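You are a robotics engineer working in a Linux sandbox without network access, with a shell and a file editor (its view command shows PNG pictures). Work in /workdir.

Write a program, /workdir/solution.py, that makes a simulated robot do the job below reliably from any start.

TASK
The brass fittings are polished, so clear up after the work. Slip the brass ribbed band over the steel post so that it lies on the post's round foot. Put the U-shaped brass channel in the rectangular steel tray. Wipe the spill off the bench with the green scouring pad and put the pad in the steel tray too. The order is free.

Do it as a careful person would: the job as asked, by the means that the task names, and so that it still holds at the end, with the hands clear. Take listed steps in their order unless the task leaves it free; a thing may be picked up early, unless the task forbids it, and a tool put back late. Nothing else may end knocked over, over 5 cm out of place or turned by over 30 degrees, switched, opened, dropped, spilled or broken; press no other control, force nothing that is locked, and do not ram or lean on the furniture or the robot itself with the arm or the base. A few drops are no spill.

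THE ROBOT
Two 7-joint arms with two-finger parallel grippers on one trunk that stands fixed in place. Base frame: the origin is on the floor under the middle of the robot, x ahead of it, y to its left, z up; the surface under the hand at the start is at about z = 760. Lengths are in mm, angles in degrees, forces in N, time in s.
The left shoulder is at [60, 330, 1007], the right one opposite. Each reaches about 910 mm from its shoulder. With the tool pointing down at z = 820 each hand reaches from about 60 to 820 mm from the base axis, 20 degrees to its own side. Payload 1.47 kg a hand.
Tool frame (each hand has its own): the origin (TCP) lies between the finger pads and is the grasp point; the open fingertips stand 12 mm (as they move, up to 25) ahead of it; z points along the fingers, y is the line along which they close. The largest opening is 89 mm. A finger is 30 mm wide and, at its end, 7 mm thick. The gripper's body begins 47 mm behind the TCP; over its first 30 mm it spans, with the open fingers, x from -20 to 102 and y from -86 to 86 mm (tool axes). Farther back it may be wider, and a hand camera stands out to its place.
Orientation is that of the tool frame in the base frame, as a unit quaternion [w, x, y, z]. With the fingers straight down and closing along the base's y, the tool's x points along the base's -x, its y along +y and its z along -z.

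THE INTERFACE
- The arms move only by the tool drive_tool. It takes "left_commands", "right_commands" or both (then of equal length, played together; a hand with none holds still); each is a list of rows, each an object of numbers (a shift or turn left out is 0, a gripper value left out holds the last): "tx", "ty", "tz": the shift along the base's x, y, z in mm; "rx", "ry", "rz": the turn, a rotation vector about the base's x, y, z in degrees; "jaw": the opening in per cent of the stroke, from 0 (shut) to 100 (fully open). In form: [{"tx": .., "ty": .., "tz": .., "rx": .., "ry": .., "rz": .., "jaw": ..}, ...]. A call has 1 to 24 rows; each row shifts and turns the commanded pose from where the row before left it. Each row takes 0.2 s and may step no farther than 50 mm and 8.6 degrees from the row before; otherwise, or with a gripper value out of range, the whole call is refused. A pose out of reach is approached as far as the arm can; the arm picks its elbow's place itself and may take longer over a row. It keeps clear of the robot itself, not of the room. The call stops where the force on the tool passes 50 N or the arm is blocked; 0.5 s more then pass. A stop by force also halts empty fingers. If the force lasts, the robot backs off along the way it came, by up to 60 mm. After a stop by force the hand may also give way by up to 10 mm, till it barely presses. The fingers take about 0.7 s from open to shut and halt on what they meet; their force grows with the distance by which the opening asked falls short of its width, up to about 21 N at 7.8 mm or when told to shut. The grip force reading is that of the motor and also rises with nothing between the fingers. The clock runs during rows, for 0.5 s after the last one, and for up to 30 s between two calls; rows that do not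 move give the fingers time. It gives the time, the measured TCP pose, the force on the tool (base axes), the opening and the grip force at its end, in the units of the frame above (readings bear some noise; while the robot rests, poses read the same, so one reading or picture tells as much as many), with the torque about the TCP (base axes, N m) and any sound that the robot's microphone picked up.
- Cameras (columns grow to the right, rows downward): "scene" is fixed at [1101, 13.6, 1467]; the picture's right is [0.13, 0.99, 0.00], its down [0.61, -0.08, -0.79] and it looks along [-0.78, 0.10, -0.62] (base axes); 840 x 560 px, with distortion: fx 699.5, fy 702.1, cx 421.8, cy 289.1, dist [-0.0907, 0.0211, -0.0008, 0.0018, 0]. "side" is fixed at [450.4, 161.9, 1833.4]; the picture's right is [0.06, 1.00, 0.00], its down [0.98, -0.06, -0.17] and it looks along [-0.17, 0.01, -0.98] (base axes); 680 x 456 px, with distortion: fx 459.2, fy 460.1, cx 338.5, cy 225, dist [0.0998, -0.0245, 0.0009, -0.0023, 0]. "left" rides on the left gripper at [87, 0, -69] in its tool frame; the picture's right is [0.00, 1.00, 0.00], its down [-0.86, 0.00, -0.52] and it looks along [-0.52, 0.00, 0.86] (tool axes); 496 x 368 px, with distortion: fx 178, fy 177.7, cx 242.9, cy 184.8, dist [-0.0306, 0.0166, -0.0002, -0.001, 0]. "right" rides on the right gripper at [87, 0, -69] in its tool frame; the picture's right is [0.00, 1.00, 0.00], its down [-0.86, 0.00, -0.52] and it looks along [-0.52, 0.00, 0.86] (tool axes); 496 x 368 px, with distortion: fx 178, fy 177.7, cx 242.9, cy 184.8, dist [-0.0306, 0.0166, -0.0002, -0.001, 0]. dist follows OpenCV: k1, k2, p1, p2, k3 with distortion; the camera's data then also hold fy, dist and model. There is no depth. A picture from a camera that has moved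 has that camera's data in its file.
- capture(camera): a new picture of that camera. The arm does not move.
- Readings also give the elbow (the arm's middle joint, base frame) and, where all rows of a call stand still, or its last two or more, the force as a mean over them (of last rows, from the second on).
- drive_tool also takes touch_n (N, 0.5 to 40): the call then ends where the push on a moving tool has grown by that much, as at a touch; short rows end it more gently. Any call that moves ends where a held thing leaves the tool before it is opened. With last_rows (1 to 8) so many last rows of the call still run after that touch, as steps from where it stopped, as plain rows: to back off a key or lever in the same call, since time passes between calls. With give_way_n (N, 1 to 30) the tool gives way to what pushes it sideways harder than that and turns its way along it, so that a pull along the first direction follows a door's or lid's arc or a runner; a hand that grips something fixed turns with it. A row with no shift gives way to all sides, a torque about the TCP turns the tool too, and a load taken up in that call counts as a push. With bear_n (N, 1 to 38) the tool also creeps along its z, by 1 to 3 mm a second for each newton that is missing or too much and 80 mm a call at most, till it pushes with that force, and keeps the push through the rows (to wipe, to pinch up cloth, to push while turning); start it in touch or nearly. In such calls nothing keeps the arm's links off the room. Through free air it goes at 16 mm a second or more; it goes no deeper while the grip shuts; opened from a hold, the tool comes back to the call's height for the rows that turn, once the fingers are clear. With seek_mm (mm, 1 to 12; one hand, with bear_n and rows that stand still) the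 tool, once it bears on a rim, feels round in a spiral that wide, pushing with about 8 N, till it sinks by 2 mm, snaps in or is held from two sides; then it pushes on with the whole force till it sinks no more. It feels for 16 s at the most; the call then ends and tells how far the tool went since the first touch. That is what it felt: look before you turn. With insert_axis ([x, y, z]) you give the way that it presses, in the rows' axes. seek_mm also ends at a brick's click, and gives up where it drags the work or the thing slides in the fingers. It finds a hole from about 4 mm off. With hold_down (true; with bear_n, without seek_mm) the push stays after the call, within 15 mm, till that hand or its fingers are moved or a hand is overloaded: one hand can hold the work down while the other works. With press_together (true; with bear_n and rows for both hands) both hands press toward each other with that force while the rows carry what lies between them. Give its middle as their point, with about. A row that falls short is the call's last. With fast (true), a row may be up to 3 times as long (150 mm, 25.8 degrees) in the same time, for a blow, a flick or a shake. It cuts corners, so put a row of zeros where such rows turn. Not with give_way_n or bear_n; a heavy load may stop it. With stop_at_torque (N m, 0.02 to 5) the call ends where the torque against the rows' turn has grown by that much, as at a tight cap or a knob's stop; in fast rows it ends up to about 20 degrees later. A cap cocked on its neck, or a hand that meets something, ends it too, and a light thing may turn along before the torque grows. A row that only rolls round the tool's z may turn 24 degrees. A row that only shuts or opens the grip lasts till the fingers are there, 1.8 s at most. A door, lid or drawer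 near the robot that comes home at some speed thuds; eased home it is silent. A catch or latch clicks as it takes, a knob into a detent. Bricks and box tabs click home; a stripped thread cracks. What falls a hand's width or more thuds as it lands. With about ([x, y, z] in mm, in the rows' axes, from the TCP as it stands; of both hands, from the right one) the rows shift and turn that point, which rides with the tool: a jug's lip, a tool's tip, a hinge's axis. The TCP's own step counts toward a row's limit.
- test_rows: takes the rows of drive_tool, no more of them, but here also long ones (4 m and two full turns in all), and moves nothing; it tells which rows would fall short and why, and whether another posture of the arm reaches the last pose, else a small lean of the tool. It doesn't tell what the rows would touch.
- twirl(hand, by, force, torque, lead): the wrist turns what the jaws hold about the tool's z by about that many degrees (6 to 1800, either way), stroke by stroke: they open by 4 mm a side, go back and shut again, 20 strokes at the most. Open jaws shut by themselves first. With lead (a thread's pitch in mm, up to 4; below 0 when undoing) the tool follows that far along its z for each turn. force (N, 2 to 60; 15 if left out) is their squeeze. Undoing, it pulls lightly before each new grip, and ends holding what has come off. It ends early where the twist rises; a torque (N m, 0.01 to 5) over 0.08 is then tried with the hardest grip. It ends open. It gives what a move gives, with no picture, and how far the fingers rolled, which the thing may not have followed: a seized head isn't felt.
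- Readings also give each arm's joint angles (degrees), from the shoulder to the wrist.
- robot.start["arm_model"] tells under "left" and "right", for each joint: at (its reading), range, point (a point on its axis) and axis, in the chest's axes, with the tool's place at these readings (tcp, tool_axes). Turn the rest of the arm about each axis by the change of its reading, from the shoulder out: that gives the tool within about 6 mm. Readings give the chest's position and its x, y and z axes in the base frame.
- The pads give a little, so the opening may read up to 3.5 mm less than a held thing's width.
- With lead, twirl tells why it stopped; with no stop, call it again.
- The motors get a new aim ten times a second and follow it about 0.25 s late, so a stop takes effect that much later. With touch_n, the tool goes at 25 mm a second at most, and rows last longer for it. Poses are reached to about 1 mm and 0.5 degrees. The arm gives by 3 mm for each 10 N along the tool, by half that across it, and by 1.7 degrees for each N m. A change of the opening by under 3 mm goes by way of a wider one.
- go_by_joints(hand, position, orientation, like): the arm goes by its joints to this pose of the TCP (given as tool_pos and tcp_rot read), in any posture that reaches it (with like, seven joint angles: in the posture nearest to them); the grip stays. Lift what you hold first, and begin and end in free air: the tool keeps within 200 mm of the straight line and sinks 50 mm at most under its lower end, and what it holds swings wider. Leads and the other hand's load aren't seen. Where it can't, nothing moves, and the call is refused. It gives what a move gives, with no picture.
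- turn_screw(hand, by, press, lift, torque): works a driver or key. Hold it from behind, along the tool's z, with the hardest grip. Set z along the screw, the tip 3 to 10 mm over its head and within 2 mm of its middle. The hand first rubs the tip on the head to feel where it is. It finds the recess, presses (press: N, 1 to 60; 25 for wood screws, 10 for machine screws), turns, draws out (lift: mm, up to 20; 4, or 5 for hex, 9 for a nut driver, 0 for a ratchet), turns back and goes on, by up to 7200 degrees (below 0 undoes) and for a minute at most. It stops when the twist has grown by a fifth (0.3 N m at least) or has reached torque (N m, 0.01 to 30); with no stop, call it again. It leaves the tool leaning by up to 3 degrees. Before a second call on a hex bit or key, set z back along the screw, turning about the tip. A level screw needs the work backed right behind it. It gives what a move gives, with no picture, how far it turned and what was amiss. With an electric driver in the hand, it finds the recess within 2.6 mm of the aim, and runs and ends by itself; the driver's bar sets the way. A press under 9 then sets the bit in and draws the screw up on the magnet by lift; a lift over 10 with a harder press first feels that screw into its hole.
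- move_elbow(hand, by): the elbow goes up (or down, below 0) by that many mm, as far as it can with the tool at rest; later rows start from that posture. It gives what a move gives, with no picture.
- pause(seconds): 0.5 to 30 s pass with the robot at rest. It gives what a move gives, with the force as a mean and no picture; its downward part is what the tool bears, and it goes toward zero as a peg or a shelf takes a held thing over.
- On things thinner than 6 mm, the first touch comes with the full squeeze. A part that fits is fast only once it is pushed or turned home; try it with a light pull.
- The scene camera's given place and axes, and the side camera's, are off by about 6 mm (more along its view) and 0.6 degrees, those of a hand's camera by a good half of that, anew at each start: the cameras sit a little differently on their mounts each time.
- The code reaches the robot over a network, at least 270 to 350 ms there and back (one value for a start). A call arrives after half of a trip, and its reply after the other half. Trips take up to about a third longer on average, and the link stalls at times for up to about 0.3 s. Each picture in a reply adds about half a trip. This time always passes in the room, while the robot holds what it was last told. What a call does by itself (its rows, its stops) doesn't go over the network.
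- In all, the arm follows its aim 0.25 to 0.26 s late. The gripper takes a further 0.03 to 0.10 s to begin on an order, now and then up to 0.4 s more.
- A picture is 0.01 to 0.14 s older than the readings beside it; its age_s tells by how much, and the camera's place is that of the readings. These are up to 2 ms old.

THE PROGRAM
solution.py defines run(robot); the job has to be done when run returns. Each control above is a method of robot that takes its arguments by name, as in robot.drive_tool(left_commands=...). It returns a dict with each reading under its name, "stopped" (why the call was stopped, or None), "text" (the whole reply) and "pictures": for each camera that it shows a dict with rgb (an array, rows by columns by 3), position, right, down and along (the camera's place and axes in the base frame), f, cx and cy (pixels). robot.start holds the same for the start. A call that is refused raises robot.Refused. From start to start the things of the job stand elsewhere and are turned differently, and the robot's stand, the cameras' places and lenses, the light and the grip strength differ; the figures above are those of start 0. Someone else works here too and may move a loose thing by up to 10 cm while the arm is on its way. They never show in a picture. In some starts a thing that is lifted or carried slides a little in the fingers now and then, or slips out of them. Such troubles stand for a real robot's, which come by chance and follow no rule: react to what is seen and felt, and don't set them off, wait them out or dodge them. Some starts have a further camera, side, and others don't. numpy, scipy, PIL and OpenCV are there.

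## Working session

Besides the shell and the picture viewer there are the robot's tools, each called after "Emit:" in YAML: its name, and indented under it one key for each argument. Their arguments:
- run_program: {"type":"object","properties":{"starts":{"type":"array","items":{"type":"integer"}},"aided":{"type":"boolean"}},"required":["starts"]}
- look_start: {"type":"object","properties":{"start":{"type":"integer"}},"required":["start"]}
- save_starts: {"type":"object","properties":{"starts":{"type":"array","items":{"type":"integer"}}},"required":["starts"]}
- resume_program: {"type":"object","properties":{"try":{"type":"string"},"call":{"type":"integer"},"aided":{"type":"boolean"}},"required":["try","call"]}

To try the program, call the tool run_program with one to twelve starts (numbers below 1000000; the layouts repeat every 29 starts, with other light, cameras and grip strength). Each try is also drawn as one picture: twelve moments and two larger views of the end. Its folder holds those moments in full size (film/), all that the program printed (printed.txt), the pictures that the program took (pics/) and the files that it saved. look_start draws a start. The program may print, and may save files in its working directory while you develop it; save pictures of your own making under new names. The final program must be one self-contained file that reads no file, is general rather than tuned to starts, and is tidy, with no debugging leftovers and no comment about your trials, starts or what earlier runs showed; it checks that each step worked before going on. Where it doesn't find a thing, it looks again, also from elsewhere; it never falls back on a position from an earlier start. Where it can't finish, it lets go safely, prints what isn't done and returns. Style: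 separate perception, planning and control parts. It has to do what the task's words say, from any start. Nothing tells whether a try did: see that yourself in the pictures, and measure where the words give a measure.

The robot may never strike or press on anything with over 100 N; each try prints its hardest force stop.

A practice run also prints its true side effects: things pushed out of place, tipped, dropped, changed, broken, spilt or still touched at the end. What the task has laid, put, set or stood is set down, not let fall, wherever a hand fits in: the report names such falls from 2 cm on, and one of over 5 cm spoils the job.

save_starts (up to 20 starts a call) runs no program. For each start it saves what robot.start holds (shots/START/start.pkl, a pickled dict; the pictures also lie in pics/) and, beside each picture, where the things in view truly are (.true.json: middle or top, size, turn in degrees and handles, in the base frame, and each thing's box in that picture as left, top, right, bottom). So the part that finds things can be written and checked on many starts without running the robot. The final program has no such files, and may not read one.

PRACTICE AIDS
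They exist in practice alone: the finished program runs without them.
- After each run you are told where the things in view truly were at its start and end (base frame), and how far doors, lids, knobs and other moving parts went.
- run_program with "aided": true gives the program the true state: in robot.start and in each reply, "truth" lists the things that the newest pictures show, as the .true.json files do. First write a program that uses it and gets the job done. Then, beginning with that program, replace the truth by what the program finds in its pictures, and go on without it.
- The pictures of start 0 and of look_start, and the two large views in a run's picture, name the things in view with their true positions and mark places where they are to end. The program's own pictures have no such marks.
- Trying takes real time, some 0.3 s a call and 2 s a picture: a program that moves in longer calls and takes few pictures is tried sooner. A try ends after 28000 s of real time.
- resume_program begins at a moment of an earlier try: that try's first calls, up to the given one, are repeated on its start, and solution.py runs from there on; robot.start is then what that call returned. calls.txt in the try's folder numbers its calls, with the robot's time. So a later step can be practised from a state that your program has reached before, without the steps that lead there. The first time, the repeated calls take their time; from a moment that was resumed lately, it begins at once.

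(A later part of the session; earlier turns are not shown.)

```bash
cd /workdir && cat build.sh && wc -l src/*.py && cat src/d_plan.py
```

```text
#!/bin/sh
cat src/a_*.py src/b_*.py src/c_*.py src/d_*.py src/e_*.py > final.py
if [ "$1" = dev ]; then cat final.py devtail.py ${2:-sc_none.py} > solution.py; else cp final.py solution.py; fi
python3 -c "import solution" && wc -l solution.py
   56 src/a_common.py
  221 src/b_view.py
  505 src/c_find.py
  376 src/d_plan.py
  476 src/e_control.py
 1634 total


# ======================================================================================
# Planning
# ======================================================================================

SHOULDER = np.array([60.0, 330.0, 1007.0])
TRAVEL_Z = BENCH_Z + POST_HEIGHT + 65       # the empty hand passes over the post at this height
CARRY_Z = BENCH_Z + TRAY_HEIGHT + 15        # the underside of a load passes over the low things at this height
OVER_POST_Z = BENCH_Z + POST_HEIGHT + 42    # the hand brings the band over the post at this height
CLUTTER_HEIGHT = 40.0
BAND_PICK_TILT, BAND_THREAD_TILT = 43.0, 47.0       # the hand has to lean this far to get past the post
BAND_AHEAD, POST_AHEAD = 1.5, 4.5                   # of the TCP, along the hand's yaw
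PAD_BITE, PAD_SLIDE = 44.0, 35.0
PAD_HANG = 60.0                                     # how far the pinched pad reaches below the TCP
MOST_STRAIN = 600.0


@dataclass(frozen=True)
class Pose:
    """A tool pose. The camera trails behind along yaw, which isn't wrapped; tilt leans the tool back over it."""
    position: np.ndarray
    yaw: float
    tilt: float = 0.0

    @property
    def axes(self):
        return turn("ZY", (self.yaw, 180 - self.tilt))

    def carry(self, points):
        return self.position + np.asarray(points, float) @ self.axes.T

    def shifted(self, offset):
        return replace(self, position=self.position + offset)

    def raised(self, by):
        return self.shifted(np.array([0, 0, by]))

    def at_height(self, z):
        return self.raised(z - self.position[2])

    def towards(self, other, share):
        return Pose(self.position + share * (other.position - self.position),
                    self.yaw + share * (other.yaw - self.yaw), self.tilt + share * (other.tilt - self.tilt))

    def holding(self, thing):
        """The thing in the tool's frame."""
        return Thing((thing.position - self.position) @ self.axes, self.axes.T @ thing.axes, thing.score)

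    def placing(self, held):
        """A thing that is given in the tool's frame, in the base frame."""
        return Thing(self.carry(held.position), self.axes @ held.axes, held.score)


@dataclass(frozen=True)
class Grasp:
    name: str
    pose: Pose
    opening: float
    width: float


def bearing(vector):
    return float(np.degrees(np.arctan2(vector[1], vector[0])))


def pose_at(position, yaw, tilt=0.0):
    """The pose with its yaw wound the way that the last joint can follow."""
    outward = bearing(position - SHOULDER)
    return Pose(np.asarray(position, float), outward - (outward - yaw) % 360, tilt)


def interpolate(poses, step, angle=6.0):
    """The poses after the first, with others put in between so that no step is longer than given."""
    path = []
    for a, b in zip(poses, poses[1:]):
        count = int(np.ceil(max(np.linalg.norm(b.position - a.position) / step,
                                np.hypot(b.yaw - a.yaw, b.tilt - a.tilt) / angle, 1e-6)))
        path += [a.towards(b, (i + 1) / count) for i in range(count)]
    return path


def wrist_point(pose):
    along = pose.axes[:, 2]
    inward = np.r_[(SHOULDER - pose.position)[:2], 0]
    inward -= along * (inward @ along)
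    return pose.position - 247 * along + 76 * inward / np.linalg.norm(inward)


def strain(pose):
    """A cost that grows as the arm comes near the end of its reach or of the last joint's range."""
    wrist = wrist_point(pose) - SHOULDER
    twist = pose.yaw - bearing(pose.position - SHOULDER)
    excess = (np.linalg.norm(wrist) - 605, 230 - np.hypot(*wrist[:2]), 1.5 * (twist + 60), 1.5 * (-300 - twist))
    return float(np.sum(np.maximum(excess, 0) ** 2)) / 2


def within_reach(pose):
    """The pose, drawn in towards the shoulder if the arm can't get there."""
    while np.linalg.norm(wrist_point(pose) - SHOULDER) > 620:
        pose = pose.shifted(-5 * heading(bearing(pose.position - SHOULDER)))
    return pose


HAND_BODY = np.concatenate([box_surface((-22, -55, -77), (22, 55, -47)),
                            box_surface((-38, -52, -150), (38, 52, -77), 15),
                            box_surface((-56, -17, -125), (-38, 17, -82)),
                            box_surface((20, -24, -100), (98, 24, -66)),
                            box_surface((98, -24, -100), (108, 24, -82)),
                            [46 * heading(yaw) - (0, 0, z) for yaw in range(0, 360, 20) for z in range(150, 290, 20)]])
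WRIST_BODY = np.array([62 * turn("yz", (pitch, yaw))[:, 0]
                       for pitch in range(-75, 90, 30) for yaw in range(0, 360, 30)])


def hand_points(opening):
    """Points on the surface of the hand, in the tool's frame."""
    half, tip = opening / 2, fingertip_reach(opening)
    finger = np.concatenate([box_surface((-15, half, tip - 30), (15, half + 8, tip)),
                             box_surface((-15, half, tip - 45), (15, half + 18, tip - 28)),
                             box_surface((-15, half + 15, -100), (15, half + 42, tip - 54))])
    return np.concatenate([HAND_BODY, finger, finger * (1, -1, 1)])


def depth_under(points, tilt):
    """How far the lowest of these points of the tool's frame lies under the TCP."""
    return -Pose(np.zeros(3), 0.0, tilt).carry(points)[:, 2].min()


def fingertip_depth(opening, tilt):
    return depth_under([(side, 0, fingertip_reach(opening)) for side in (-15, 15)], tilt)


def load_points(name, held):
    """Points on the outside of a held thing, in the tool's frame."""
    corners = SHAPES[name].reshape(-1, 3)
    return held.carry(box_surface(corners.min(axis=0), corners.max(axis=0)) if name != "band" else corners[::2])


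def pad_points(depth):
    """Points around the pinched pad, whose wings reach this far beyond the TCP."""
    return box_surface((-PAD_WIDTH / 2, -PAD_LENGTH / 2, 15), (PAD_WIDTH / 2, PAD_LENGTH / 2, depth))


class Obstacles:
    """The things on the bench as upright prisms, each with a weight for how much it matters to stay clear."""

    def __init__(self, scene, *ignored):
        self.grid, self.post = scene.grid, scene.post
        cells, from_post = self.grid.points(BENCH_Z), self.grid.distance(scene.post.position)
        prisms = {"post": (from_post < POST_RADIUS, POST_HEIGHT, 4.0),
                  "foot": (from_post < FOOT_RADIUS, FOOT_HEIGHT, 0.5),
                  "tray": (inside_tray(scene.tray, cells, -2) & ~inside_tray(scene.tray, cells, 6), TRAY_HEIGHT, 1.0),
                  "clutter": (scene.clutter, CLUTTER_HEIGHT, 0.3)}
        for name, shape in SHAPES.items():
            if scene.things[name] is not None:
                points = scene.things[name].carry(shape)
                prisms[name] = (footprint(self.grid, points), points[..., 2].max() - BENCH_Z, 1.0)
        self.names = [name for name in prisms if name not in ignored]
        masks, heights, weights = zip(*(prisms[name] for name in self.names))
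        self.distances = np.stack([self._signed_distance(mask) for mask in masks], -1)
        self.tops, self.weights = BENCH_Z + np.array(heights), np.array(weights)

    def _signed_distance(self, mask):
        outside, inside = (np.minimum(cv2.distanceTransform(m.astype(np.uint8), cv2.DIST_L2, 5), 400)
                           for m in (~mask, mask))
        return (outside - inside) * self.grid.step

    def gaps(self, pose, points):
        """The distance of the hand, with these points, from each prism; negative inside."""
        points = np.concatenate([pose.carry(points), wrist_point(pose) + WRIST_BODY])
        cells = np.clip(np.round((points[:, :2] - self.grid.low) / self.grid.step).astype(int),
                        0, np.array(self.grid.shape) - 1)
        beside, above = self.distances[cells[:, 0], cells[:, 1]], points[:, 2:] - self.tops
        apart = np.hypot(np.maximum(beside, 0), np.maximum(above, 0)) + np.minimum(np.maximum(beside, above), 0)
        return apart.min(axis=0)

    def clearance(self, pose, points):
        """The least gap, leaving out the clutter, whose height is only a guess."""
        return min(gap for name, gap in zip(self.names, self.gaps(pose, points)) if name != "clutter")

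    def crowding(self, pose, points, comfortable=22.0):
        return float(self.weights @ np.maximum(comfortable - self.gaps(pose, points), 0) ** 2)


def cheapest(options):
    """The option with the least cost among (cost, option) pairs, or None."""
    return min(options, key=lambda pair: pair[0], default=(0, None))[1]


def choose_grasp(grasps, obstacles):
    """The best of some (dislike, grasp) pairs that the hand fits into, with nothing else between the fingers."""
    options = []
    for dislike, grasp in grasps:
        points, half, tip = hand_points(grasp.opening), grasp.opening / 2, fingertip_reach(grasp.width)
        enclosed = box_surface((-15, -half, tip - 30), (15, half, tip), 4)
        if strain(grasp.pose) < MOST_STRAIN and obstacles.clearance(grasp.pose, np.r_[points, enclosed]) > 1:
            options.append((dislike + strain(grasp.pose) + obstacles.crowding(grasp.pose, points), grasp))
    return cheapest(options)


def plan_channel_grasp(scene):
    """Across the walls if the hand fits in that way, else from end to end."""
    channel = scene.things["channel"]
    heights = channel.carry(SHAPES["channel"])[..., 2]
    holds = [(12 * abs(shift), 1, (shift, 0, -14), CHANNEL_WIDTH) for shift in (0, -12, 12)]
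    holds.append((900, 0, (0, 20, -12), CHANNEL_LENGTH))
    grasps = []
    for (dislike, axis, spot, width), side, tilt in itertools.product(holds, (90, -90), (0, 15, -15)):
        closing = channel.axes[:, axis]
        if abs(closing[2]) < 0.2:
            z = max(heights.min() + fingertip_depth(width, tilt) + 0.5, heights.max() - 30)
            pose = pose_at(np.r_[channel.carry(spot)[:2], z], bearing(closing) + side, tilt)
            grasps.append((dislike + 25 * abs(tilt) + 0.2 * abs(pose.yaw + 150),
                           Grasp("channel", pose, min(width + 20, FULL_OPENING), width)))
    return choose_grasp(grasps, Obstacles(scene, "channel", "foot"))


def plan_band_grasp(scene):
    """Across the band's diameter, with the tool at the slant to it that threading needs."""
    band = scene.things["band"]
    if band.axes[2, 2] > 0.5:
        z = band.position[2] - BAND_HEIGHT / 2 + fingertip_depth(2 * BAND_RADIUS, BAND_PICK_TILT) + 1.0
        poses = [pose_at(np.r_[band.position[:2], z] - BAND_AHEAD * heading(yaw), yaw, BAND_PICK_TILT)
                 for yaw in range(0, 360, 10)]
    else:
        poses = [pose_at(band.position + 7 * heading(yaw), yaw, BAND_PICK_TILT - 90)
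                 for yaw in (bearing(band.axes[:, 2]), bearing(-band.axes[:, 2]))]
    return choose_grasp([(abs(pose.yaw + 80), Grasp("band", pose, FULL_OPENING, 2 * BAND_RADIUS)) for pose in poses],
                        Obstacles(scene, "band", "foot"))


def free_end(scene):
    """The direction, along the pad's length, in which there is less clutter."""
    pad = scene.things["pad"]
    return min((heading(pad.yaw), -heading(pad.yaw)),
               key=lambda way: np.sum(scene.clutter & (scene.grid.distance(pad.position + PAD_LENGTH * way) < 120)))


def plan_pad_slide(scene, pose):
    """Where the open fingers draw the pad to if there is room, so that the pinch doesn't stir the grit beside it."""
    end = pose.shifted(PAD_SLIDE * free_end(scene))
    load = load_points("pad", pose.holding(scene.things["pad"]))
    room = Obstacles(scene, "pad").clearance(end, np.r_[hand_points(PAD_BITE), load]) > 5
    return end if room and strain(end) < MOST_STRAIN and end.carry(load)[:, 0].min() > scene.edge else pose


def plan_pad_grasp(scene):
    """A pinch, if possible upright and along the pad's length, a little towards its free end."""
    pad = scene.things["pad"]
    spot = pad.position + 12 * free_end(scene)
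    top = floor_height(spot, scene.post, scene.tray) + PAD_THICKNESS
    grasps = []
    for side, tilt in itertools.product((90, -90, 0, 180), (0.0, 20.0, -20.0)):
        pose = pose_at(np.r_[spot[:2], top + fingertip_depth(PAD_BITE, tilt)], pad.yaw + side, tilt)
        grasps.append((abs(pose.yaw + 90) + 50 * abs(tilt) + (1000 if side % 180 == 0 else 0),
                       Grasp("pad", pose, PAD_BITE, 1.5 * PAD_THICKNESS)))
    return choose_grasp(grasps, Obstacles(scene, "pad", "foot"))


def plan_drag(scene, name):
    """The first and last pose for the shut fingers to draw a thing to a freer place, or None."""
    thing, obstacles, points = scene.things[name], Obstacles(scene, name), hand_points(0)
    body = np.array([45 * heading(yaw) + (0, 0, fingertip_reach(0)) for yaw in range(0, 360, 15)])
    options = []
    for way, twist, lead in itertools.product(range(0, 360, 15), range(0, 360, 90), (0, 12, 24)):
        spot = thing.position + lead * heading(way)
        start = pose_at(np.r_[spot[:2], floor_height(spot, scene.post, scene.tray) + fingertip_reach(0)], way + twist)
        path = [start.shifted(distance * heading(way)) for distance in np.linspace(0, 60, 5)]
        if all(strain(pose) < MOST_STRAIN and obstacles.clearance(pose, points) > 3 for pose in path):
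            cost = sum(obstacles.crowding(pose, np.r_[points, body], 35) for pose in path[2:]) + 10 * lead
            cost += 5 * max(scene.edge + 70 - path[-1].position[0], 0) ** 2 + strain(path[-1])
            options.append((cost + 0.2 * abs(start.yaw + 150), (start, path[-1])))
    return cheapest(options)


def plan_tray_place(scene, grasp, load, tilt):
    """Where to set a load down in the tray, or None; the first of the two goes to the near end and leaves room."""
    tray, obstacles = scene.tray, Obstacles(scene, grasp.name)
    points = np.concatenate([hand_points(grasp.opening), load])
    first = not scene.in_tray("pad" if grasp.name == "channel" else "channel")
    near_end = np.sign(tray.axes[:, 0] @ (SHOULDER - tray.position))
    options = []
    spots = itertools.product(range(-80, 81, 10), range(-40, 41, 10))
    for (along, across), side, lean in itertools.product(spots, range(0, 360, 90), (0, 10, 20)):
        pose = pose_at(tray.carry((along, across, depth_under(load, tilt - lean))), tray.yaw + side, tilt - lean)
        if max(strain(pose), strain(pose.raised(75))) < MOST_STRAIN:
            dislike = strain(pose) + 0.3 * abs(pose.yaw + 170) + 0.5 * abs(across) + 20 * lean
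            dislike += 3 * (80 - along * near_end) if first else 0
            options.append((dislike + obstacles.crowding(pose, points, 24), pose))
    return cheapest(options)


def plan_set_down(scene, grasp):
    """A clear and dry place for a load that has to be put down again, near to where it was taken."""
    obstacles = Obstacles(scene, grasp.name)
    points = np.r_[hand_points(grasp.opening), load_points(grasp.name, grasp.pose.holding(scene.things[grasp.name]))]
    options = []
    for distance, way in itertools.product(range(0, 121, 30), range(0, 360, 30)):
        pose = grasp.pose.shifted(distance * heading(way))
        cost = distance + strain(pose) + obstacles.crowding(pose, points, 30)
        cost += 5 * max(scene.edge + 50 - pose.position[0], 0) ** 2
        if scene.spill is not None:
            cost += np.sum(np.linalg.norm(scene.spill - pose.position, axis=1) < 60)
        options.append((cost, pose))
    return cheapest(options)


def plan_threading(scene):
    """The pose in which the held band lies on the post's foot, and one from which the hand comes over the post."""
    obstacles, points = Obstacles(scene, "post", "foot", "band"), hand_points(FULL_OPENING)
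    z = scene.post.position[2] + fingertip_depth(2 * BAND_RADIUS, BAND_THREAD_TILT)
    options = []
    for yaw in range(0, 360, 5):
        seat = pose_at(np.r_[scene.post.position[:2], z] - POST_AHEAD * heading(yaw), yaw, BAND_THREAD_TILT)
        approach = seat.shifted(-130 * heading(yaw)).at_height(OVER_POST_Z)
        cost = abs(seat.yaw + 80) + strain(seat) + strain(approach) + obstacles.crowding(seat, points)
        options.append((cost, (seat, approach)))
    return cheapest(options)


def plan_strokes(scene, wet, points, z):
    """A zigzag over the wet points, along the fold of the pad, and held back where the hand would meet something."""
    obstacles, middle = Obstacles(scene, "pad"), np.r_[wet.mean(axis=0)[:2], z]
    options = []
    for yaw in range(0, 360, 15):
        along, across = ((wet - middle) @ heading(yaw + side) for side in (0, 90))
        lanes = np.linspace(across.min() - 4, across.max() + 4, int(np.ptp(across) / 14) + 3)
        start, poses, cost = pose_at(middle, yaw), [], 0.0
        for i, lane in enumerate(lanes):
            reach = along[np.abs(across - lane) < max(25, np.abs(across - lane).min() + 1)]
            beyond = reach.max() + 8 if i % 2 else reach.min() - 8
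            end = start.shifted(lane * heading(yaw + 90) + beyond * heading(yaw))
            shortened = (start.towards(end, share) for share in np.linspace(1, 0, 11))
            poses.append(next((pose for pose in shortened if obstacles.clearance(pose, points) > 8), start))
            cost += obstacles.crowding(end, points) + strain(end)
        options.append((cost / len(lanes) + 0.2 * abs(start.yaw + 90), poses))
    return cheapest(options)


def around_post(start, goal, post, radius):
    """Poses that lead from start to goal outside a circle about the post, on the robot's side of it."""
    def on_circle(pose, angle):
        return replace(pose, position=np.r_[(post.position + radius * heading(angle))[:2], pose.position[2]])

    angles = [bearing(pose.position - post.position) % 360 for pose in (start, goal)]
    spans = [flat_distance(pose.position, post.position) for pose in (start, goal)]
    first, last = (on_circle(pose, angle) if span < radius else pose
                   for pose, angle, span in zip((start, goal), angles, spans))
    way = np.sign(angles[1] - angles[0])
    meets, leaves = (angle + sign * way * np.degrees(np.arccos(min(radius / span, 1)))
                     for angle, span, sign in zip(angles, spans, (1, -1)))
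    arc = np.linspace(meets, leaves, int(abs(leaves - meets) / 15) + 2) if (leaves - meets) * way > 0 else []
    places = np.array([first.position, *(on_circle(first, angle).position for angle in arc), last.position])
    covered = np.r_[0, np.cumsum(np.linalg.norm(np.diff(places, axis=0), axis=1) + 1e-6)]
    return [replace(first.towards(last, share), position=place)
            for share, place in zip(covered / covered[-1], places)] + [goal]


def plan_route(start, goal, points, obstacles):
    """Poses that lead from start to goal at their height if the post leaves room for that, else over the post."""
    wanted = min(14, obstacles.clearance(start, points) - 2, obstacles.clearance(goal, points) - 2)
    for route in ([goal], *(around_post(start, goal, obstacles.post, radius) for radius in (130, 155, 185))):
        path = interpolate([start, *route], 10)
        if all(obstacles.clearance(pose, points) >= wanted and strain(pose) < 1500 for pose in path):
            return route
    over = BENCH_Z + POST_HEIGHT + 25 + start.position[2] - start.carry(points)[:, 2].min()
    high = [start.at_height(over), *interpolate([start.at_height(over), goal.at_height(over)], 50, 12)]
    return [*map(within_reach, high), goal]


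def plan_inspection(scene, middle, points):
    """Two poses from which the camera, looking past the hanging pad, covers the bench around the given place."""
    obstacles = Obstacles(scene, "pad")
    pairs = [[pose_at(middle + ahead * heading(yaw), yaw) for ahead in (15, 115)] for yaw in range(0, 360, 15)]
    return cheapest([(sum(obstacles.crowding(pose, points) + strain(pose) + abs(pose.yaw + 90)
                          + max(scene.edge + 50 - pose.position[0], 0) ** 2 for pose in pair), pair) for pair in pairs])
```

```bash
cd /workdir && cat src/e_control.py
```

```text
# ======================================================================================
# Control
# ======================================================================================

PARKED = Pose(np.array([300.0, -680.0, 1150.0]), -100)
SURVEY = [Pose(np.array(place, float), yaw) for place, yaw in (
    ((480, 520, 1060), -20), ((450, 330, 1010), -90), ((450, -120, 1060), -150), ((500, 200, 1030), -190),
    ((480, 420, 1010), -180))]
WIDER_SURVEY = [Pose(np.array(place, float), yaw) for place, yaw in (
    ((420, 640, 1040), -200), ((620, 400, 1020), -90), ((560, 0, 1020), -100), ((340, 20, 1020), -260))]
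ATTEMPTS = 5
TOUCH_FORCE, DRAG_FORCE, PAD_FORCE = 4.0, 4.0, 8.0
HEAVIEST = 3.3      # none of the things to be carried weighs that many N
DRY_AREA = 30       # wet square mm that count as wiped


class Setback(Exception):
    """A step hasn't gone as planned, and the bench has to be looked over anew."""


class Awkward(Setback):
    """A thing can't be taken the way it lies."""


def row(shift, rotation):
    values = np.r_[shift, Rotation.from_matrix(rotation).as_rotvec(degrees=True)]
    return dict(zip(("tx", "ty", "tz", "rx", "ry", "rz"), map(float, values)))


class Hand:
    """One arm with its gripper; pose is where it was last told to be."""

    def __init__(self, robot, side):
        self.robot, self.side = robot, side
        self.readings = dict(robot.start)
        self.pose = Pose(self.position, bearing(-self.axes[:, 0]))

    @property
    def position(self):
        return np.array(self.readings[self.side + "_tool_pos"], float)

    @property
    def axes(self):
        return Rotation.from_quat(np.roll(self.readings[self.side + "_tcp_rot"], -1)).as_matrix()

    @property
    def opening(self):
        return self.readings[self.side + "_opening"]

    @property
    def joints(self):
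        return self.readings[self.side + "_joint angles"]

    def holds(self, width):
        return max(width - 7, 1.5) < self.opening < width + 7 and self.readings[self.side + "_grasp_force"] > 3

    def weigh(self):
        self.drive([{}] * 4)
        return -self.readings[self.side + "_wrist_force"][2]

    def drive(self, rows, **options):
        """Plays the rows and tells why they were stopped, if they were."""
        for first in range(0, len(rows), 24):
            self.readings = self.robot.drive_tool(**{self.side + "_commands": rows[first:first + 24]}, **options)
            if self.readings["stopped"]:
                return self.readings["stopped"]
        return None

    def try_move(self, *poses, step=40.0, **options):
        """Moves through the poses and tells why it didn't get to the last one, if it didn't."""
        path = [self.pose, *interpolate([self.pose, *poses], step)]
        rows = [row(b.position - a.position, b.axes @ a.axes.T) for a, b in zip(path, path[1:])]
        stopped = self.drive(rows, **options)
        self.pose = path[-1].at_height(self.position[2]) if "bear_n" in options else path[-1]
        if not stopped and np.linalg.norm(self.position - self.pose.position) > 15:
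            stopped = "it fell short"
        if stopped:
            nearest = min(interpolate(path, 1.0, 0.5), key=lambda pose: np.linalg.norm(pose.position - self.position)
                          + 60 * np.linalg.norm(pose.axes - self.axes))
            self.pose = replace(nearest, position=self.position)
        return stopped

    def move(self, *poses, **options):
        stopped = self.try_move(*poses, **options)
        if stopped:
            raise Setback(f"the hand was stopped: {stopped}")

    def feel_down(self, z, beyond=0.0):
        """Sinks to the height z and a little beyond, or to the first touch, and tells how far above z it has ended."""
        near = self.pose.at_height(z + 9)
        if self.pose.position[2] <= near.position[2] or not self.try_move(near, step=5.0, touch_n=TOUCH_FORCE):
            self.settle()
            self.try_move(self.pose.at_height(z - beyond), step=1.5, touch_n=TOUCH_FORCE)
        return self.position[2] - z

    def arrive(self, pose):
        """Moves to the pose, slowly at the end, and takes out any offset that earlier stops have left."""
        distance = np.linalg.norm(pose.position - self.pose.position)
        if distance > 30:
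            self.move(pose.towards(self.pose, 15 / distance))
        self.move(pose, step=6.0)
        self.settle()

    def settle(self):
        for _ in range(3):
            shift, rotation = self.pose.position - self.position, self.pose.axes @ self.axes.T
            angle = np.degrees(Rotation.from_matrix(rotation).magnitude())
            if np.linalg.norm(shift) > 25 or angle > 8:
                raise Setback("the hand isn't where it was sent")
            if np.linalg.norm(shift) < 1.3 and angle < 0.7:
                return
            self.drive([row(shift, rotation), {}])

    def swing_to(self, pose, like):
        quaternion = np.roll(Rotation.from_matrix(pose.axes).as_quat(), 1)
        self.readings = self.robot.go_by_joints(hand=self.side, position=pose.position.tolist(),
                                                orientation=quaternion.tolist(), like=[float(v) for v in like])
        self.pose = pose if not self.readings["stopped"] else replace(pose, position=self.position)

    def grip(self, opening):
        self.drive([{"jaw": float(min(100 * opening / FULL_OPENING, 100))}])

    def slide(self, pose, step):
        """Moves level to the pose while bearing down lightly, which draws along what lies under the fingers."""
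        self.move(*[self.pose] * 3, pose.at_height(self.pose.position[2]), step=step, bear_n=DRAG_FORCE)

    def pinch(self):
        """Shuts the fingers while they bear down, which gathers a soft thing into a fold."""
        self.drive([{}] * 3 + [{"jaw": 0}] + [{}] * 3, bear_n=PAD_FORCE)
        self.pose = self.pose.at_height(self.position[2])

    def rise(self, z=TRAVEL_Z):
        """Goes straight up, as far as the reach allows that, and then stands the tool upright."""
        if self.pose.position[2] < z - 1:
            clear = self.pose.at_height(max(self.pose.position[2], CARRY_Z + 45))
            self.move(clear, within_reach(self.pose.at_height(z)))
        if self.pose.tilt:
            self.move(within_reach(replace(self.pose, tilt=0.0)))


class Job:
    """The steps of the job, each of which checks its own outcome and raises Setback where that is amiss."""

    def __init__(self, robot):
        self.robot = robot
        self.hand = Hand(robot, "left")
        self.corrections = {}
        self.scene = None
        self.grasp = None           # by which the thing in the hand was taken
        self.dragged = set()
        self.pad_moved = False
        self.spill_area = None
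        self.wiped = False

    # ---- looking ----

    def look(self, camera="left"):
        picture = self.robot.capture(camera=camera)["pictures"][camera]
        hand = (self.hand.position, self.hand.axes, self.hand.opening) if camera == "left" else None
        return View(camera, picture, self.corrections.get(camera, np.zeros(6)), hand)

    def look_from(self, poses):
        views = []
        for pose in poses:
            self.hand.move(pose)
            views.append(self.look())
        return views

    def survey(self):
        """Looks the whole bench over, and from further places too if something doesn't show."""
        first = SURVEY[0]
        outward = bearing(first.position - SHOULDER)
        self.hand.rise(first.position[2])
        self.hand.grip(FULL_OPENING)
        self.hand.swing_to(first, like=(-outward, 0, 0, 105, 0, 78, 180 + first.yaw - outward))
        views = [self.look(), *self.look_from(SURVEY[1:]), self.look("scene")]
        if not self.corrections:
            self.corrections = calibrate(views)
            views = [view.corrected(self.corrections[view.name]) for view in views]
        self.scene = Scene(views)
        if None in self.scene.things.values() or (self.scene.spill is None and self.spill_area is None):
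            self.scene = Scene(views + self.look_from(WIDER_SURVEY))
        if self.scene.spill is not None:
            self.note_spill(self.scene.spill)

    def note_spill(self, wet):
        """A wet patch near the spill belongs to it; of two that lie far apart, the larger is the spill."""
        known = self.spill_area
        if known is not None and flat_distance(wet.mean(axis=0), known.mean(axis=0)) < 2 * SMEAR_REACH:
            self.spill_area, self.wiped = np.concatenate([known, wet]), False
        elif known is None or len(wet) > len(known):
            self.spill_area, self.wiped = wet, False

    def recheck(self, name, views):
        """Whether the views show the post or the tray somewhere else than it was; the scene then follows them."""
        before = self.scene.things[name]
        after = self.scene.find(name, views, before.position)
        if after is not None and has_moved(name, before, after):
            return True
        self.scene.things[name] = before
        return False

    def look_at(self, name):
        """Finds a thing anew from above, by two views that together tell its height."""
        place = self.scene.things[name].position
        yaws = bearing(place - SHOULDER) - np.array([210, 90])
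        self.hand.rise()
        views = self.look_from([within_reach(pose_at(np.r_[place[:2], TRAVEL_Z] - 30 * heading(yaw), yaw))
                                for yaw in yaws])
        if self.scene.find(name, views, place) is None:
            raise Setback(f"the {name} is no longer where it was")
        self.recheck("post", views + [self.look("scene")])
        return self.scene.things[name]

    # ---- taking and carrying ----

    def hover_over(self, pose, opening):
        """The tool turns while it is upright and leans only then, which keeps the wrist within reach."""
        high = within_reach(pose.at_height(TRAVEL_Z))
        self.hand.grip(opening)
        self.hand.move(within_reach(replace(high, tilt=0.0)), high)
        self.hand.arrive(pose.at_height(max(CARRY_Z + 28, pose.position[2] + 50)))

    def reach_for(self, name, plan):
        """Brings the open hand over a thing and gives the grasp, once a close look has borne the plan out."""
        thing = self.look_at(name)
        grasp = plan(self.scene)
        if grasp is None:
            raise Awkward(f"the hand has no room at the {name}")
        self.hover_over(grasp.pose, grasp.opening)
        if name not in self.dragged:
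            view = past_tray(past_post([self.look()], self.scene.post)[0], self.scene.tray, thing.position)
            seen = find_pad([view], thing.position) if name == "pad" else refit_brass(name, view, thing)
            if seen.score < self.scene.LEAST_SCORE[name] - 0.1 or has_moved(name, thing, seen):
                raise Awkward(f"from close by the {name} doesn't lie as it seemed to")
        return grasp

    def draw_clear(self, name):
        """Draws a thing away from what crowds or props it, unless it has just been moved anyway."""
        before = self.scene.things[name]
        if has_moved(name, before, self.look_at(name)):
            return
        way = plan_drag(self.scene, name)
        self.dragged.add(name)
        if way is not None:
            start, end = way
            self.hover_over(start.raised(20), 0)
            self.hand.feel_down(start.position[2] + 2)
            self.hand.slide(end, step=1.5)

    def take(self, name, plan):
        """Takes a brass thing, lifts it to the carrying height and gives its place in the tool's frame."""
        grasp = self.reach_for(name, plan)
        if self.hand.feel_down(grasp.pose.position[2]) > 4:
            raise Awkward(f"the fingers met something above the {name}")
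        self.hand.grip(0)
        self.grasp, thing = grasp, self.scene.things[name]
        if not self.hand.holds(grasp.width):
            raise Awkward(f"the fingers didn't close on the {name} as they should")
        held = self.hand.pose.holding(thing)
        self.lift(self.hand.pose.raised(CARRY_Z - thing.carry(SHAPES[name])[..., 2].min()))
        return held

    def lift(self, pose):
        self.carry(pose, step=12.0)
        if self.hand.weigh() > HEAVIEST:
            raise Awkward(f"more than the {self.grasp.name} has come up")

    def carry(self, *poses, step=25.0, **options):
        stopped = self.hand.try_move(*poses, step=step, **options)
        self.check_hold()
        if stopped:
            raise Setback(f"the hand was stopped: {stopped}")

    def check_hold(self):
        if not self.hand.holds(self.grasp.width):
            raise Setback(f"the {self.grasp.name} has slipped from the fingers")

    def carry_to(self, goal, load):
        points = np.concatenate([hand_points(self.hand.opening), load])
        self.carry(*plan_route(self.hand.pose, goal, points, Obstacles(self.scene, self.grasp.name, "clutter")))

    def let_go(self):
        self.hand.grip(self.grasp.opening)
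        self.grasp = None

    def put_in_tray(self, carried, laid):
        """Carries the load to the tray and sets it down; its points in the air and on the floor may differ."""
        name, tilt = self.grasp.name, self.hand.pose.tilt
        for _ in range(3):
            place = plan_tray_place(self.scene, self.grasp, laid, tilt)
            if place is None:
                raise Setback("the tray is out of reach")
            self.carry_to(place.at_height(CARRY_Z + depth_under(carried, place.tilt)), carried)
            if not self.recheck("tray", [self.look(), self.look("scene")]):
                break
        above_floor = self.hand.feel_down(place.position[2], 12)
        self.check_hold()
        if above_floor > 22:
            raise Setback(f"the {name} met something above the tray's floor")
        self.let_go()
        self.hand.move(self.hand.pose.raised(30), step=8.0)
        self.hand.rise()
        if self.scene.find(name, [self.look()], place.position) is None or not self.scene.in_tray(name):
            raise Setback(f"the {name} doesn't show in the tray")

    def recover(self):
        """Frees the hand. A load that is still held well is set down in a clear place, any other straight down."""
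        failures = contextlib.suppress(Setback, self.robot.Refused)
        if self.grasp is not None:
            place = plan_set_down(self.scene, self.grasp)
            carried = flat_distance(self.grasp.pose.position, self.hand.position) > 10
            with failures:
                if carried and self.hand.holds(self.grasp.width):
                    height = TRAVEL_Z + 15 if self.grasp.name == "band" else CARRY_Z + PAD_HANG
                    self.carry(within_reach(self.hand.pose.at_height(height)), step=12.0)
                    self.carry_to(place.at_height(height), pad_points(PAD_HANG - 15))
            with failures:
                self.hand.grip(0)
                if self.hand.opening > 1:
                    self.hand.feel_down(place.position[2], 12)
            self.hand.grip(self.hand.opening + 15)
            self.grasp = None
        with failures:
            self.hand.rise()

    # ---- the steps ----

    def stow_channel(self):
        load = load_points("channel", self.take("channel", plan_channel_grasp))
        self.put_in_tray(load, load)

    def thread_band(self):
        held = self.take("band", plan_band_grasp)
        held = replace(held, axes=Pose(np.zeros(3), 0.0, BAND_PICK_TILT).axes.T)
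        load = load_points("band", held)
        height = CARRY_Z + depth_under(load, BAND_THREAD_TILT)
        for _ in range(3):
            seat, approach = plan_threading(self.scene)
            self.carry_to(approach.at_height(height), load)
            self.carry(approach)
            height = OVER_POST_Z
            if not self.recheck("post", [self.look(), self.look("scene")]):
                break
        self.lower_band(held, seat)
        self.let_go()
        self.hand.move(self.hand.pose.shifted(np.array([0, 0, 12]) - 12 * heading(seat.yaw)), step=5.0)
        self.hand.rise()
        self.hand.move(replace(approach.at_height(TRAVEL_Z), tilt=0.0))
        if self.scene.find("band", [self.look()], self.scene.post.position) is None or not self.scene.band_on_post():
            raise Setback("the band doesn't show on the post's foot")

    def lower_band(self, held, seat):
        """Centres the band over the post, by how it is seen to sit in the fingers, and lowers it onto the foot."""
        for _ in range(3):
            self.carry(seat.at_height(OVER_POST_Z), step=12.0)
            self.hand.settle()
            band = refit_held_band(self.look(), self.hand.pose.placing(held))
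            ahead = (band.position - self.hand.pose.position) @ heading(seat.yaw)
            if band.score < 0.25 or band.axes[2, 2] < np.cos(np.radians(14)) or not -5 < ahead < 14:
                raise Setback("the band has slid too far in the fingers")
            self.carry(self.hand.pose.shifted((POST_AHEAD - max(ahead + 3, 2)) * heading(seat.yaw)), step=5.0)
            above_foot = self.hand.feel_down(seat.position[2], 10)
            self.check_hold()
            if above_foot < 14:
                return
            self.carry(self.hand.pose.at_height(OVER_POST_Z), step=6.0)
        raise Setback("the band doesn't go down the post")

    def take_pad(self):
        grasp = self.reach_for("pad", plan_pad_grasp)
        if not -10 < self.hand.feel_down(grasp.pose.position[2], 12) < 20:
            raise Awkward("the fingers didn't come to rest on the pad")
        if not self.pad_moved:
            self.pad_moved = True
            self.hand.slide(plan_pad_slide(self.scene, self.hand.pose), step=7.0)
        self.hand.pinch()
        self.grasp = replace(grasp, pose=self.hand.pose, width=float(np.clip(self.hand.opening, 7, 20)))
        self.lift(self.hand.pose.at_height(CARRY_Z + PAD_HANG))
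        self.hand.settle()

    def wet_spots(self):
        """Looks at the place of the spill from close by, past the hanging pad."""
        middle = np.r_[self.spill_area.mean(axis=0)[:2], CARRY_Z + PAD_HANG + 30]
        load, views = pad_points(PAD_HANG), []
        for pose in plan_inspection(self.scene, middle, np.r_[hand_points(self.hand.opening), load]):
            self.carry_to(pose, load)
            views.append(self.look().without_pad())
        wet, seen = self.scene.wet_spots(views, self.spill_area)
        if seen < 0.8:
            raise Setback("the place of the spill can't be seen")
        return wet

    def wipe(self):
        z = BENCH_Z + fingertip_reach(self.hand.opening) + PAD_THICKNESS
        points = np.concatenate([hand_points(self.hand.opening), pad_points(30)])
        wet = self.wet_spots()
        for _ in range(4):
            if len(wet) < DRY_AREA:
                break
            strokes = plan_strokes(self.scene, wet, points, z)
            self.carry_to(strokes[0].at_height(CARRY_Z + PAD_HANG), pad_points(PAD_HANG))
            if self.hand.feel_down(z, 10) > 20:
                raise Setback("the pad met something above the spill")
            for end in strokes[1:]:
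                self.carry(end.at_height(self.hand.pose.position[2]), step=10.0, bear_n=PAD_FORCE)
            self.carry(self.hand.pose.at_height(CARRY_Z + PAD_HANG), step=10.0)
            self.hand.settle()
            wet = self.wet_spots()
        self.wiped = len(wet) < DRY_AREA

    def wipe_and_stow_pad(self):
        self.take_pad()
        if not self.wiped and self.spill_area is not None:
            self.wipe()
        self.put_in_tray(pad_points(PAD_HANG), pad_points(fingertip_reach(self.hand.opening) + PAD_THICKNESS))

    # ---- the whole ----

    def undone(self):
        """What the last survey has shown to be left to do, by the thing that it concerns."""
        scene = self.scene
        if scene is None or scene.post is None or scene.tray is None:
            return {"post": "the post and the tray haven't both been found, so the job isn't known to be done"}
        parts = (("channel", scene.in_tray("channel"), "the channel isn't in the tray"),
                 ("band", scene.band_on_post(), "the band isn't on the post"),
                 ("pad", scene.in_tray("pad"), "the pad isn't in the tray"),
                 ("spill", self.wiped, "the spill isn't known to be wiped up"))
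        return {name: text for name, done, text in parts if not done}

    def attempt(self, name):
        step = {"channel": self.stow_channel, "band": self.thread_band, "pad": self.wipe_and_stow_pad}[name]
        try:
            step()
        except Awkward:
            self.recover()
            self.draw_clear(name)
            raise

    def work(self):
        """Surveys the bench and does what is left, until a survey shows nothing more that can be done."""
        attempts = dict.fromkeys(("channel", "band", "pad"), 0)
        for _ in range(len(attempts) * ATTEMPTS + 2):
            try:
                self.survey()
                needed = set(self.undone())
                if "spill" in needed and self.spill_area is not None:
                    needed.add("pad")
                possible = [name for name in attempts
                            if name in needed and self.scene.things[name] is not None and attempts[name] < ATTEMPTS]
                if not possible:
                    return
                for name in possible:
                    attempts[name] += 1
                    self.attempt(name)
            except (Setback, self.robot.Refused) as setback:
                print(f"Setback: {setback}")
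                self.recover()


def park_right_arm(robot):
    """The left hand does all the work; the right one gets out of its way and out of the scene camera's."""
    hand = Hand(robot, "right")
    try:
        hand.swing_to(PARKED, like=hand.joints)
    except robot.Refused:
        hand.try_move(PARKED)


def run(robot):
    park_right_arm(robot)
    job = Job(robot)
    job.work()
    print("\n".join(f"Not done: {text}." for text in job.undone().values()) or "The job is done.")
```

```bash
cd /workdir && cat ed.py && cat devtail.py && echo ---- && cat sc_a.py && echo ---- && cat sc_c.py && echo ---- && cat sc_none.py
```

```text
def sub(f,a,b):
    f='src/'+f; s=open(f).read(); assert a in s,(f,a); open(f,'w').write(s.replace(a,b))
def between(f,a,b,new):
    f='src/'+f; s=open(f).read(); i=s.index(a); j=s.index(b,i) if b else len(s); open(f,'w').write(s[:i]+new+s[j:])
A,B,C,D,E='a_common.py','b_view.py','c_find.py','d_plan.py','e_control.py'


# ---- development only ----
import pickle as _pk, time as _tm, traceback as _tb
np.set_printoptions(precision=1, suppress=True, linewidth=200)
_LOG = open("log.txt", "w", buffering=1)
_DROP = []
_S = {"n": 0, "truth": {}, "t": 0}
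_NAMES = {"post": "ring post", "tray": "steel tray", "band": "brass ribbed band", "channel": "brass channel", "pad": "scouring pad"}
def _log(*a): print(*a, file=_LOG)
def _truth(rep):
    for t in rep.get("truth") or []:
        if "centre" in t and t["name"] in _NAMES.values():
            old = _S["truth"].get(t["name"])
            if old is None or np.abs(np.subtract(old["centre"], t["centre"])).max() > 2:
                _log("      TRUTH", t["name"], t["centre"], t.get("yaw"))
            _S["truth"][t["name"]] = t
_S["job"] = None; _S["rows"] = 0
def _fuzz(r, k):
    job = _S["job"]
    if not _DROP or job is None or job.grasp is None or job.grasp.name != _DROP[0]: return None
    rows = k["left_commands"]; p = job.hand.position
    for i, row_ in enumerate(rows):
        p = p + [row_.get(a, 0) for a in ("tx", "ty", "tz")]
        if _DROP[1](p, job):
            r.drive_tool(**{**k, "left_commands": rows[:i + 1]})
            extra = _DROP[2] if len(_DROP) > 2 else []
            r.drive_tool(left_commands=extra + [{}, {"jaw": 100}])
            rep = dict(r.drive_tool(left_commands=[{"jaw": 0}, {"jaw": 0}]))
            rep["stopped"] = "the held thing left the tool"; rep["left_grasp_force"] = 0.0
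            _log("DROPPED", _DROP[0], p); _DROP.clear()
            return rep
class _Robot:
    def __init__(s, r):
        s._r = r; s.start = r.start; s.Refused = r.Refused; _truth(r.start)
        if "left_tool_pos" not in s.start: s.start = r.pause(seconds=0.5)
    def __getattr__(s, name):
        def call(**k):
            _S["n"] += 1
            if name == "drive_tool" and "left_commands" in k:
                rep = _fuzz(s._r, k)
                if rep is not None: return rep
            try: rep = getattr(s._r, name)(**k)
            except Exception as e:
                _log(_S["n"], name, "REFUSED", e); raise
            if name == "capture":
                _log(_S["n"], "capture", k["camera"]); _truth(rep)
            elif "left_tool_pos" in rep:
                rows = k.get("left_commands", [])
                _log(_S["n"], f"t={rep['time']:.0f}", name[:5], len(rows), {a: b for a, b in k.items() if a.endswith("_n")} or "",
                     [r["jaw"] for r in rows if "jaw" in r] or "", np.array(rep["left_tool_pos"]), "F", np.array(rep["left_wrist_force"]),
                     "op", rep["left_opening"], rep["left_grasp_force"], np.round(rep["left_joint angles"]).astype(int), (rep["stopped"] or "")[:130],
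                     *[l[:150] for l in rep["text"].split("\n") if "sound" in l or "hear" in l])
            return rep
        return call
def _err(name, t):
    T = _S["truth"].get(_NAMES[name])
    if t is None: return "None"
    s = f"{t.position} yaw {t.yaw:.0f} up {t.axes[2,2]:.2f} s={t.score:.2f}"
    if T: s += f" ERR {t.position - T['centre']} {(t.yaw - T.get('yaw', 0) + 90) % 180 - 90:.0f}"
    return s
def _wrap(owner, name, after):
    f = owner[name] if isinstance(owner, dict) else getattr(owner, name)
    def g(*a, **k):
        t = _tm.process_time(); r = f(*a, **k); after(r, _tm.process_time() - t, *a, **k); return r
    owner.__setitem__(name, g) if isinstance(owner, dict) else setattr(owner, name, g)
_G = globals()
_wrap(Scene, "find", lambda r, t, s, name, *a: _log(f"   find {name} {_err(name, r)} [{t:.1f}s]"))
_wrap(_G, "refit_brass", lambda r, t, kind, *a: _log(f"   refit {kind} {_err(kind, r)}"))
_wrap(_G, "find_pad", lambda r, t, *a: _log(f"   find_pad {_err('pad', r)}"))
_wrap(_G, "refit_held_band", lambda r, t, v, b: _log(f"   held {_err('band', r)} moved {(r.position - b.position) @ b.axes} turned {Rotation.from_matrix(b.axes.T @ r.axes).as_rotvec(degrees=True)}"))
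_wrap(Scene, "wet_spots", lambda r, t, *a: _log(f"   wet {len(r[0])} seen {r[1]:.2f}"))
_wrap(Scene, "find_spill", lambda r, t, s, *a: _log("   spill", None if s.spill is None else (len(s.spill) * 6.25, s.spill.mean(0)), "edge", s.edge))
for _n in [n for n in _G if n.startswith("plan_") or n == "calibrate"]:
    _wrap(_G, _n, lambda r, t, *a, _n=_n, **k: _log(f"   {_n} [{t:.1f}s]", str(r).replace("position=array", "").replace("np.float64", "")[:330]))
_wrap(Job, "look", lambda r, t, *a: _pk.dump((r.name, r.picture, r.hand, a[0].corrections.get(r.name)), open(f"v_{_S['n']:03d}_{r.name}.pkl", "wb")))
_init = Setback.__init__
Setback.__init__ = lambda s, m: (_log("SETBACK", m), _init(s, m))[1]
_wrap(Job, "__init__", lambda r, t, job, *a: _S.update(job=job))
_ONLY = []
_undone = Job.undone
Job.undone = lambda s: {k: v for k, v in _undone(s).items() if not _ONLY or k in _ONLY}
def _rng(robot): return np.random.default_rng(int(np.asarray(robot.start["pictures"]["scene"]["rgb"]).sum()))
_run = run
def run(robot):
    _DROP[:] = _scenario(robot)
    try: _run(_Robot(robot))
    except Exception:
        _log(_tb.format_exc()); raise
----
def _scenario(robot):
    global ATTEMPTS
    ATTEMPTS = 3
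    _ONLY[:] = ["channel"]
    d = _rng(robot).uniform(-40, 10)
    return ["channel", lambda p, job: bool(inside_tray(job.scene.tray, p, d))]
----
def _scenario(robot):
    global ATTEMPTS
    ATTEMPTS = 4
    _ONLY[:] = ["pad", "spill"]
    r = _rng(robot); mode = r.integers(5); u = r.uniform()
    _log("MODE", mode, u)
    d = lambda p, job: flat_distance(p, job.spill_area.mean(0))
    if mode == 0: return ["pad", lambda p, job: d(p, job) < 40 + 250 * u]
    if mode == 1: return ["pad", lambda p, job: p[2] < 810 and d(p, job) < 20 + 40 * u and job.hand.position[2] < 810]
    if mode == 2: return ["pad", lambda p, job: p[2] > 820 and d(p, job) < 100 and job.hand.position[2] < 810]
    return ["pad", lambda p, job: job.wiped and bool(inside_tray(job.scene.tray, p, 50 * u - 35))]
----
def _scenario(robot): return []
```

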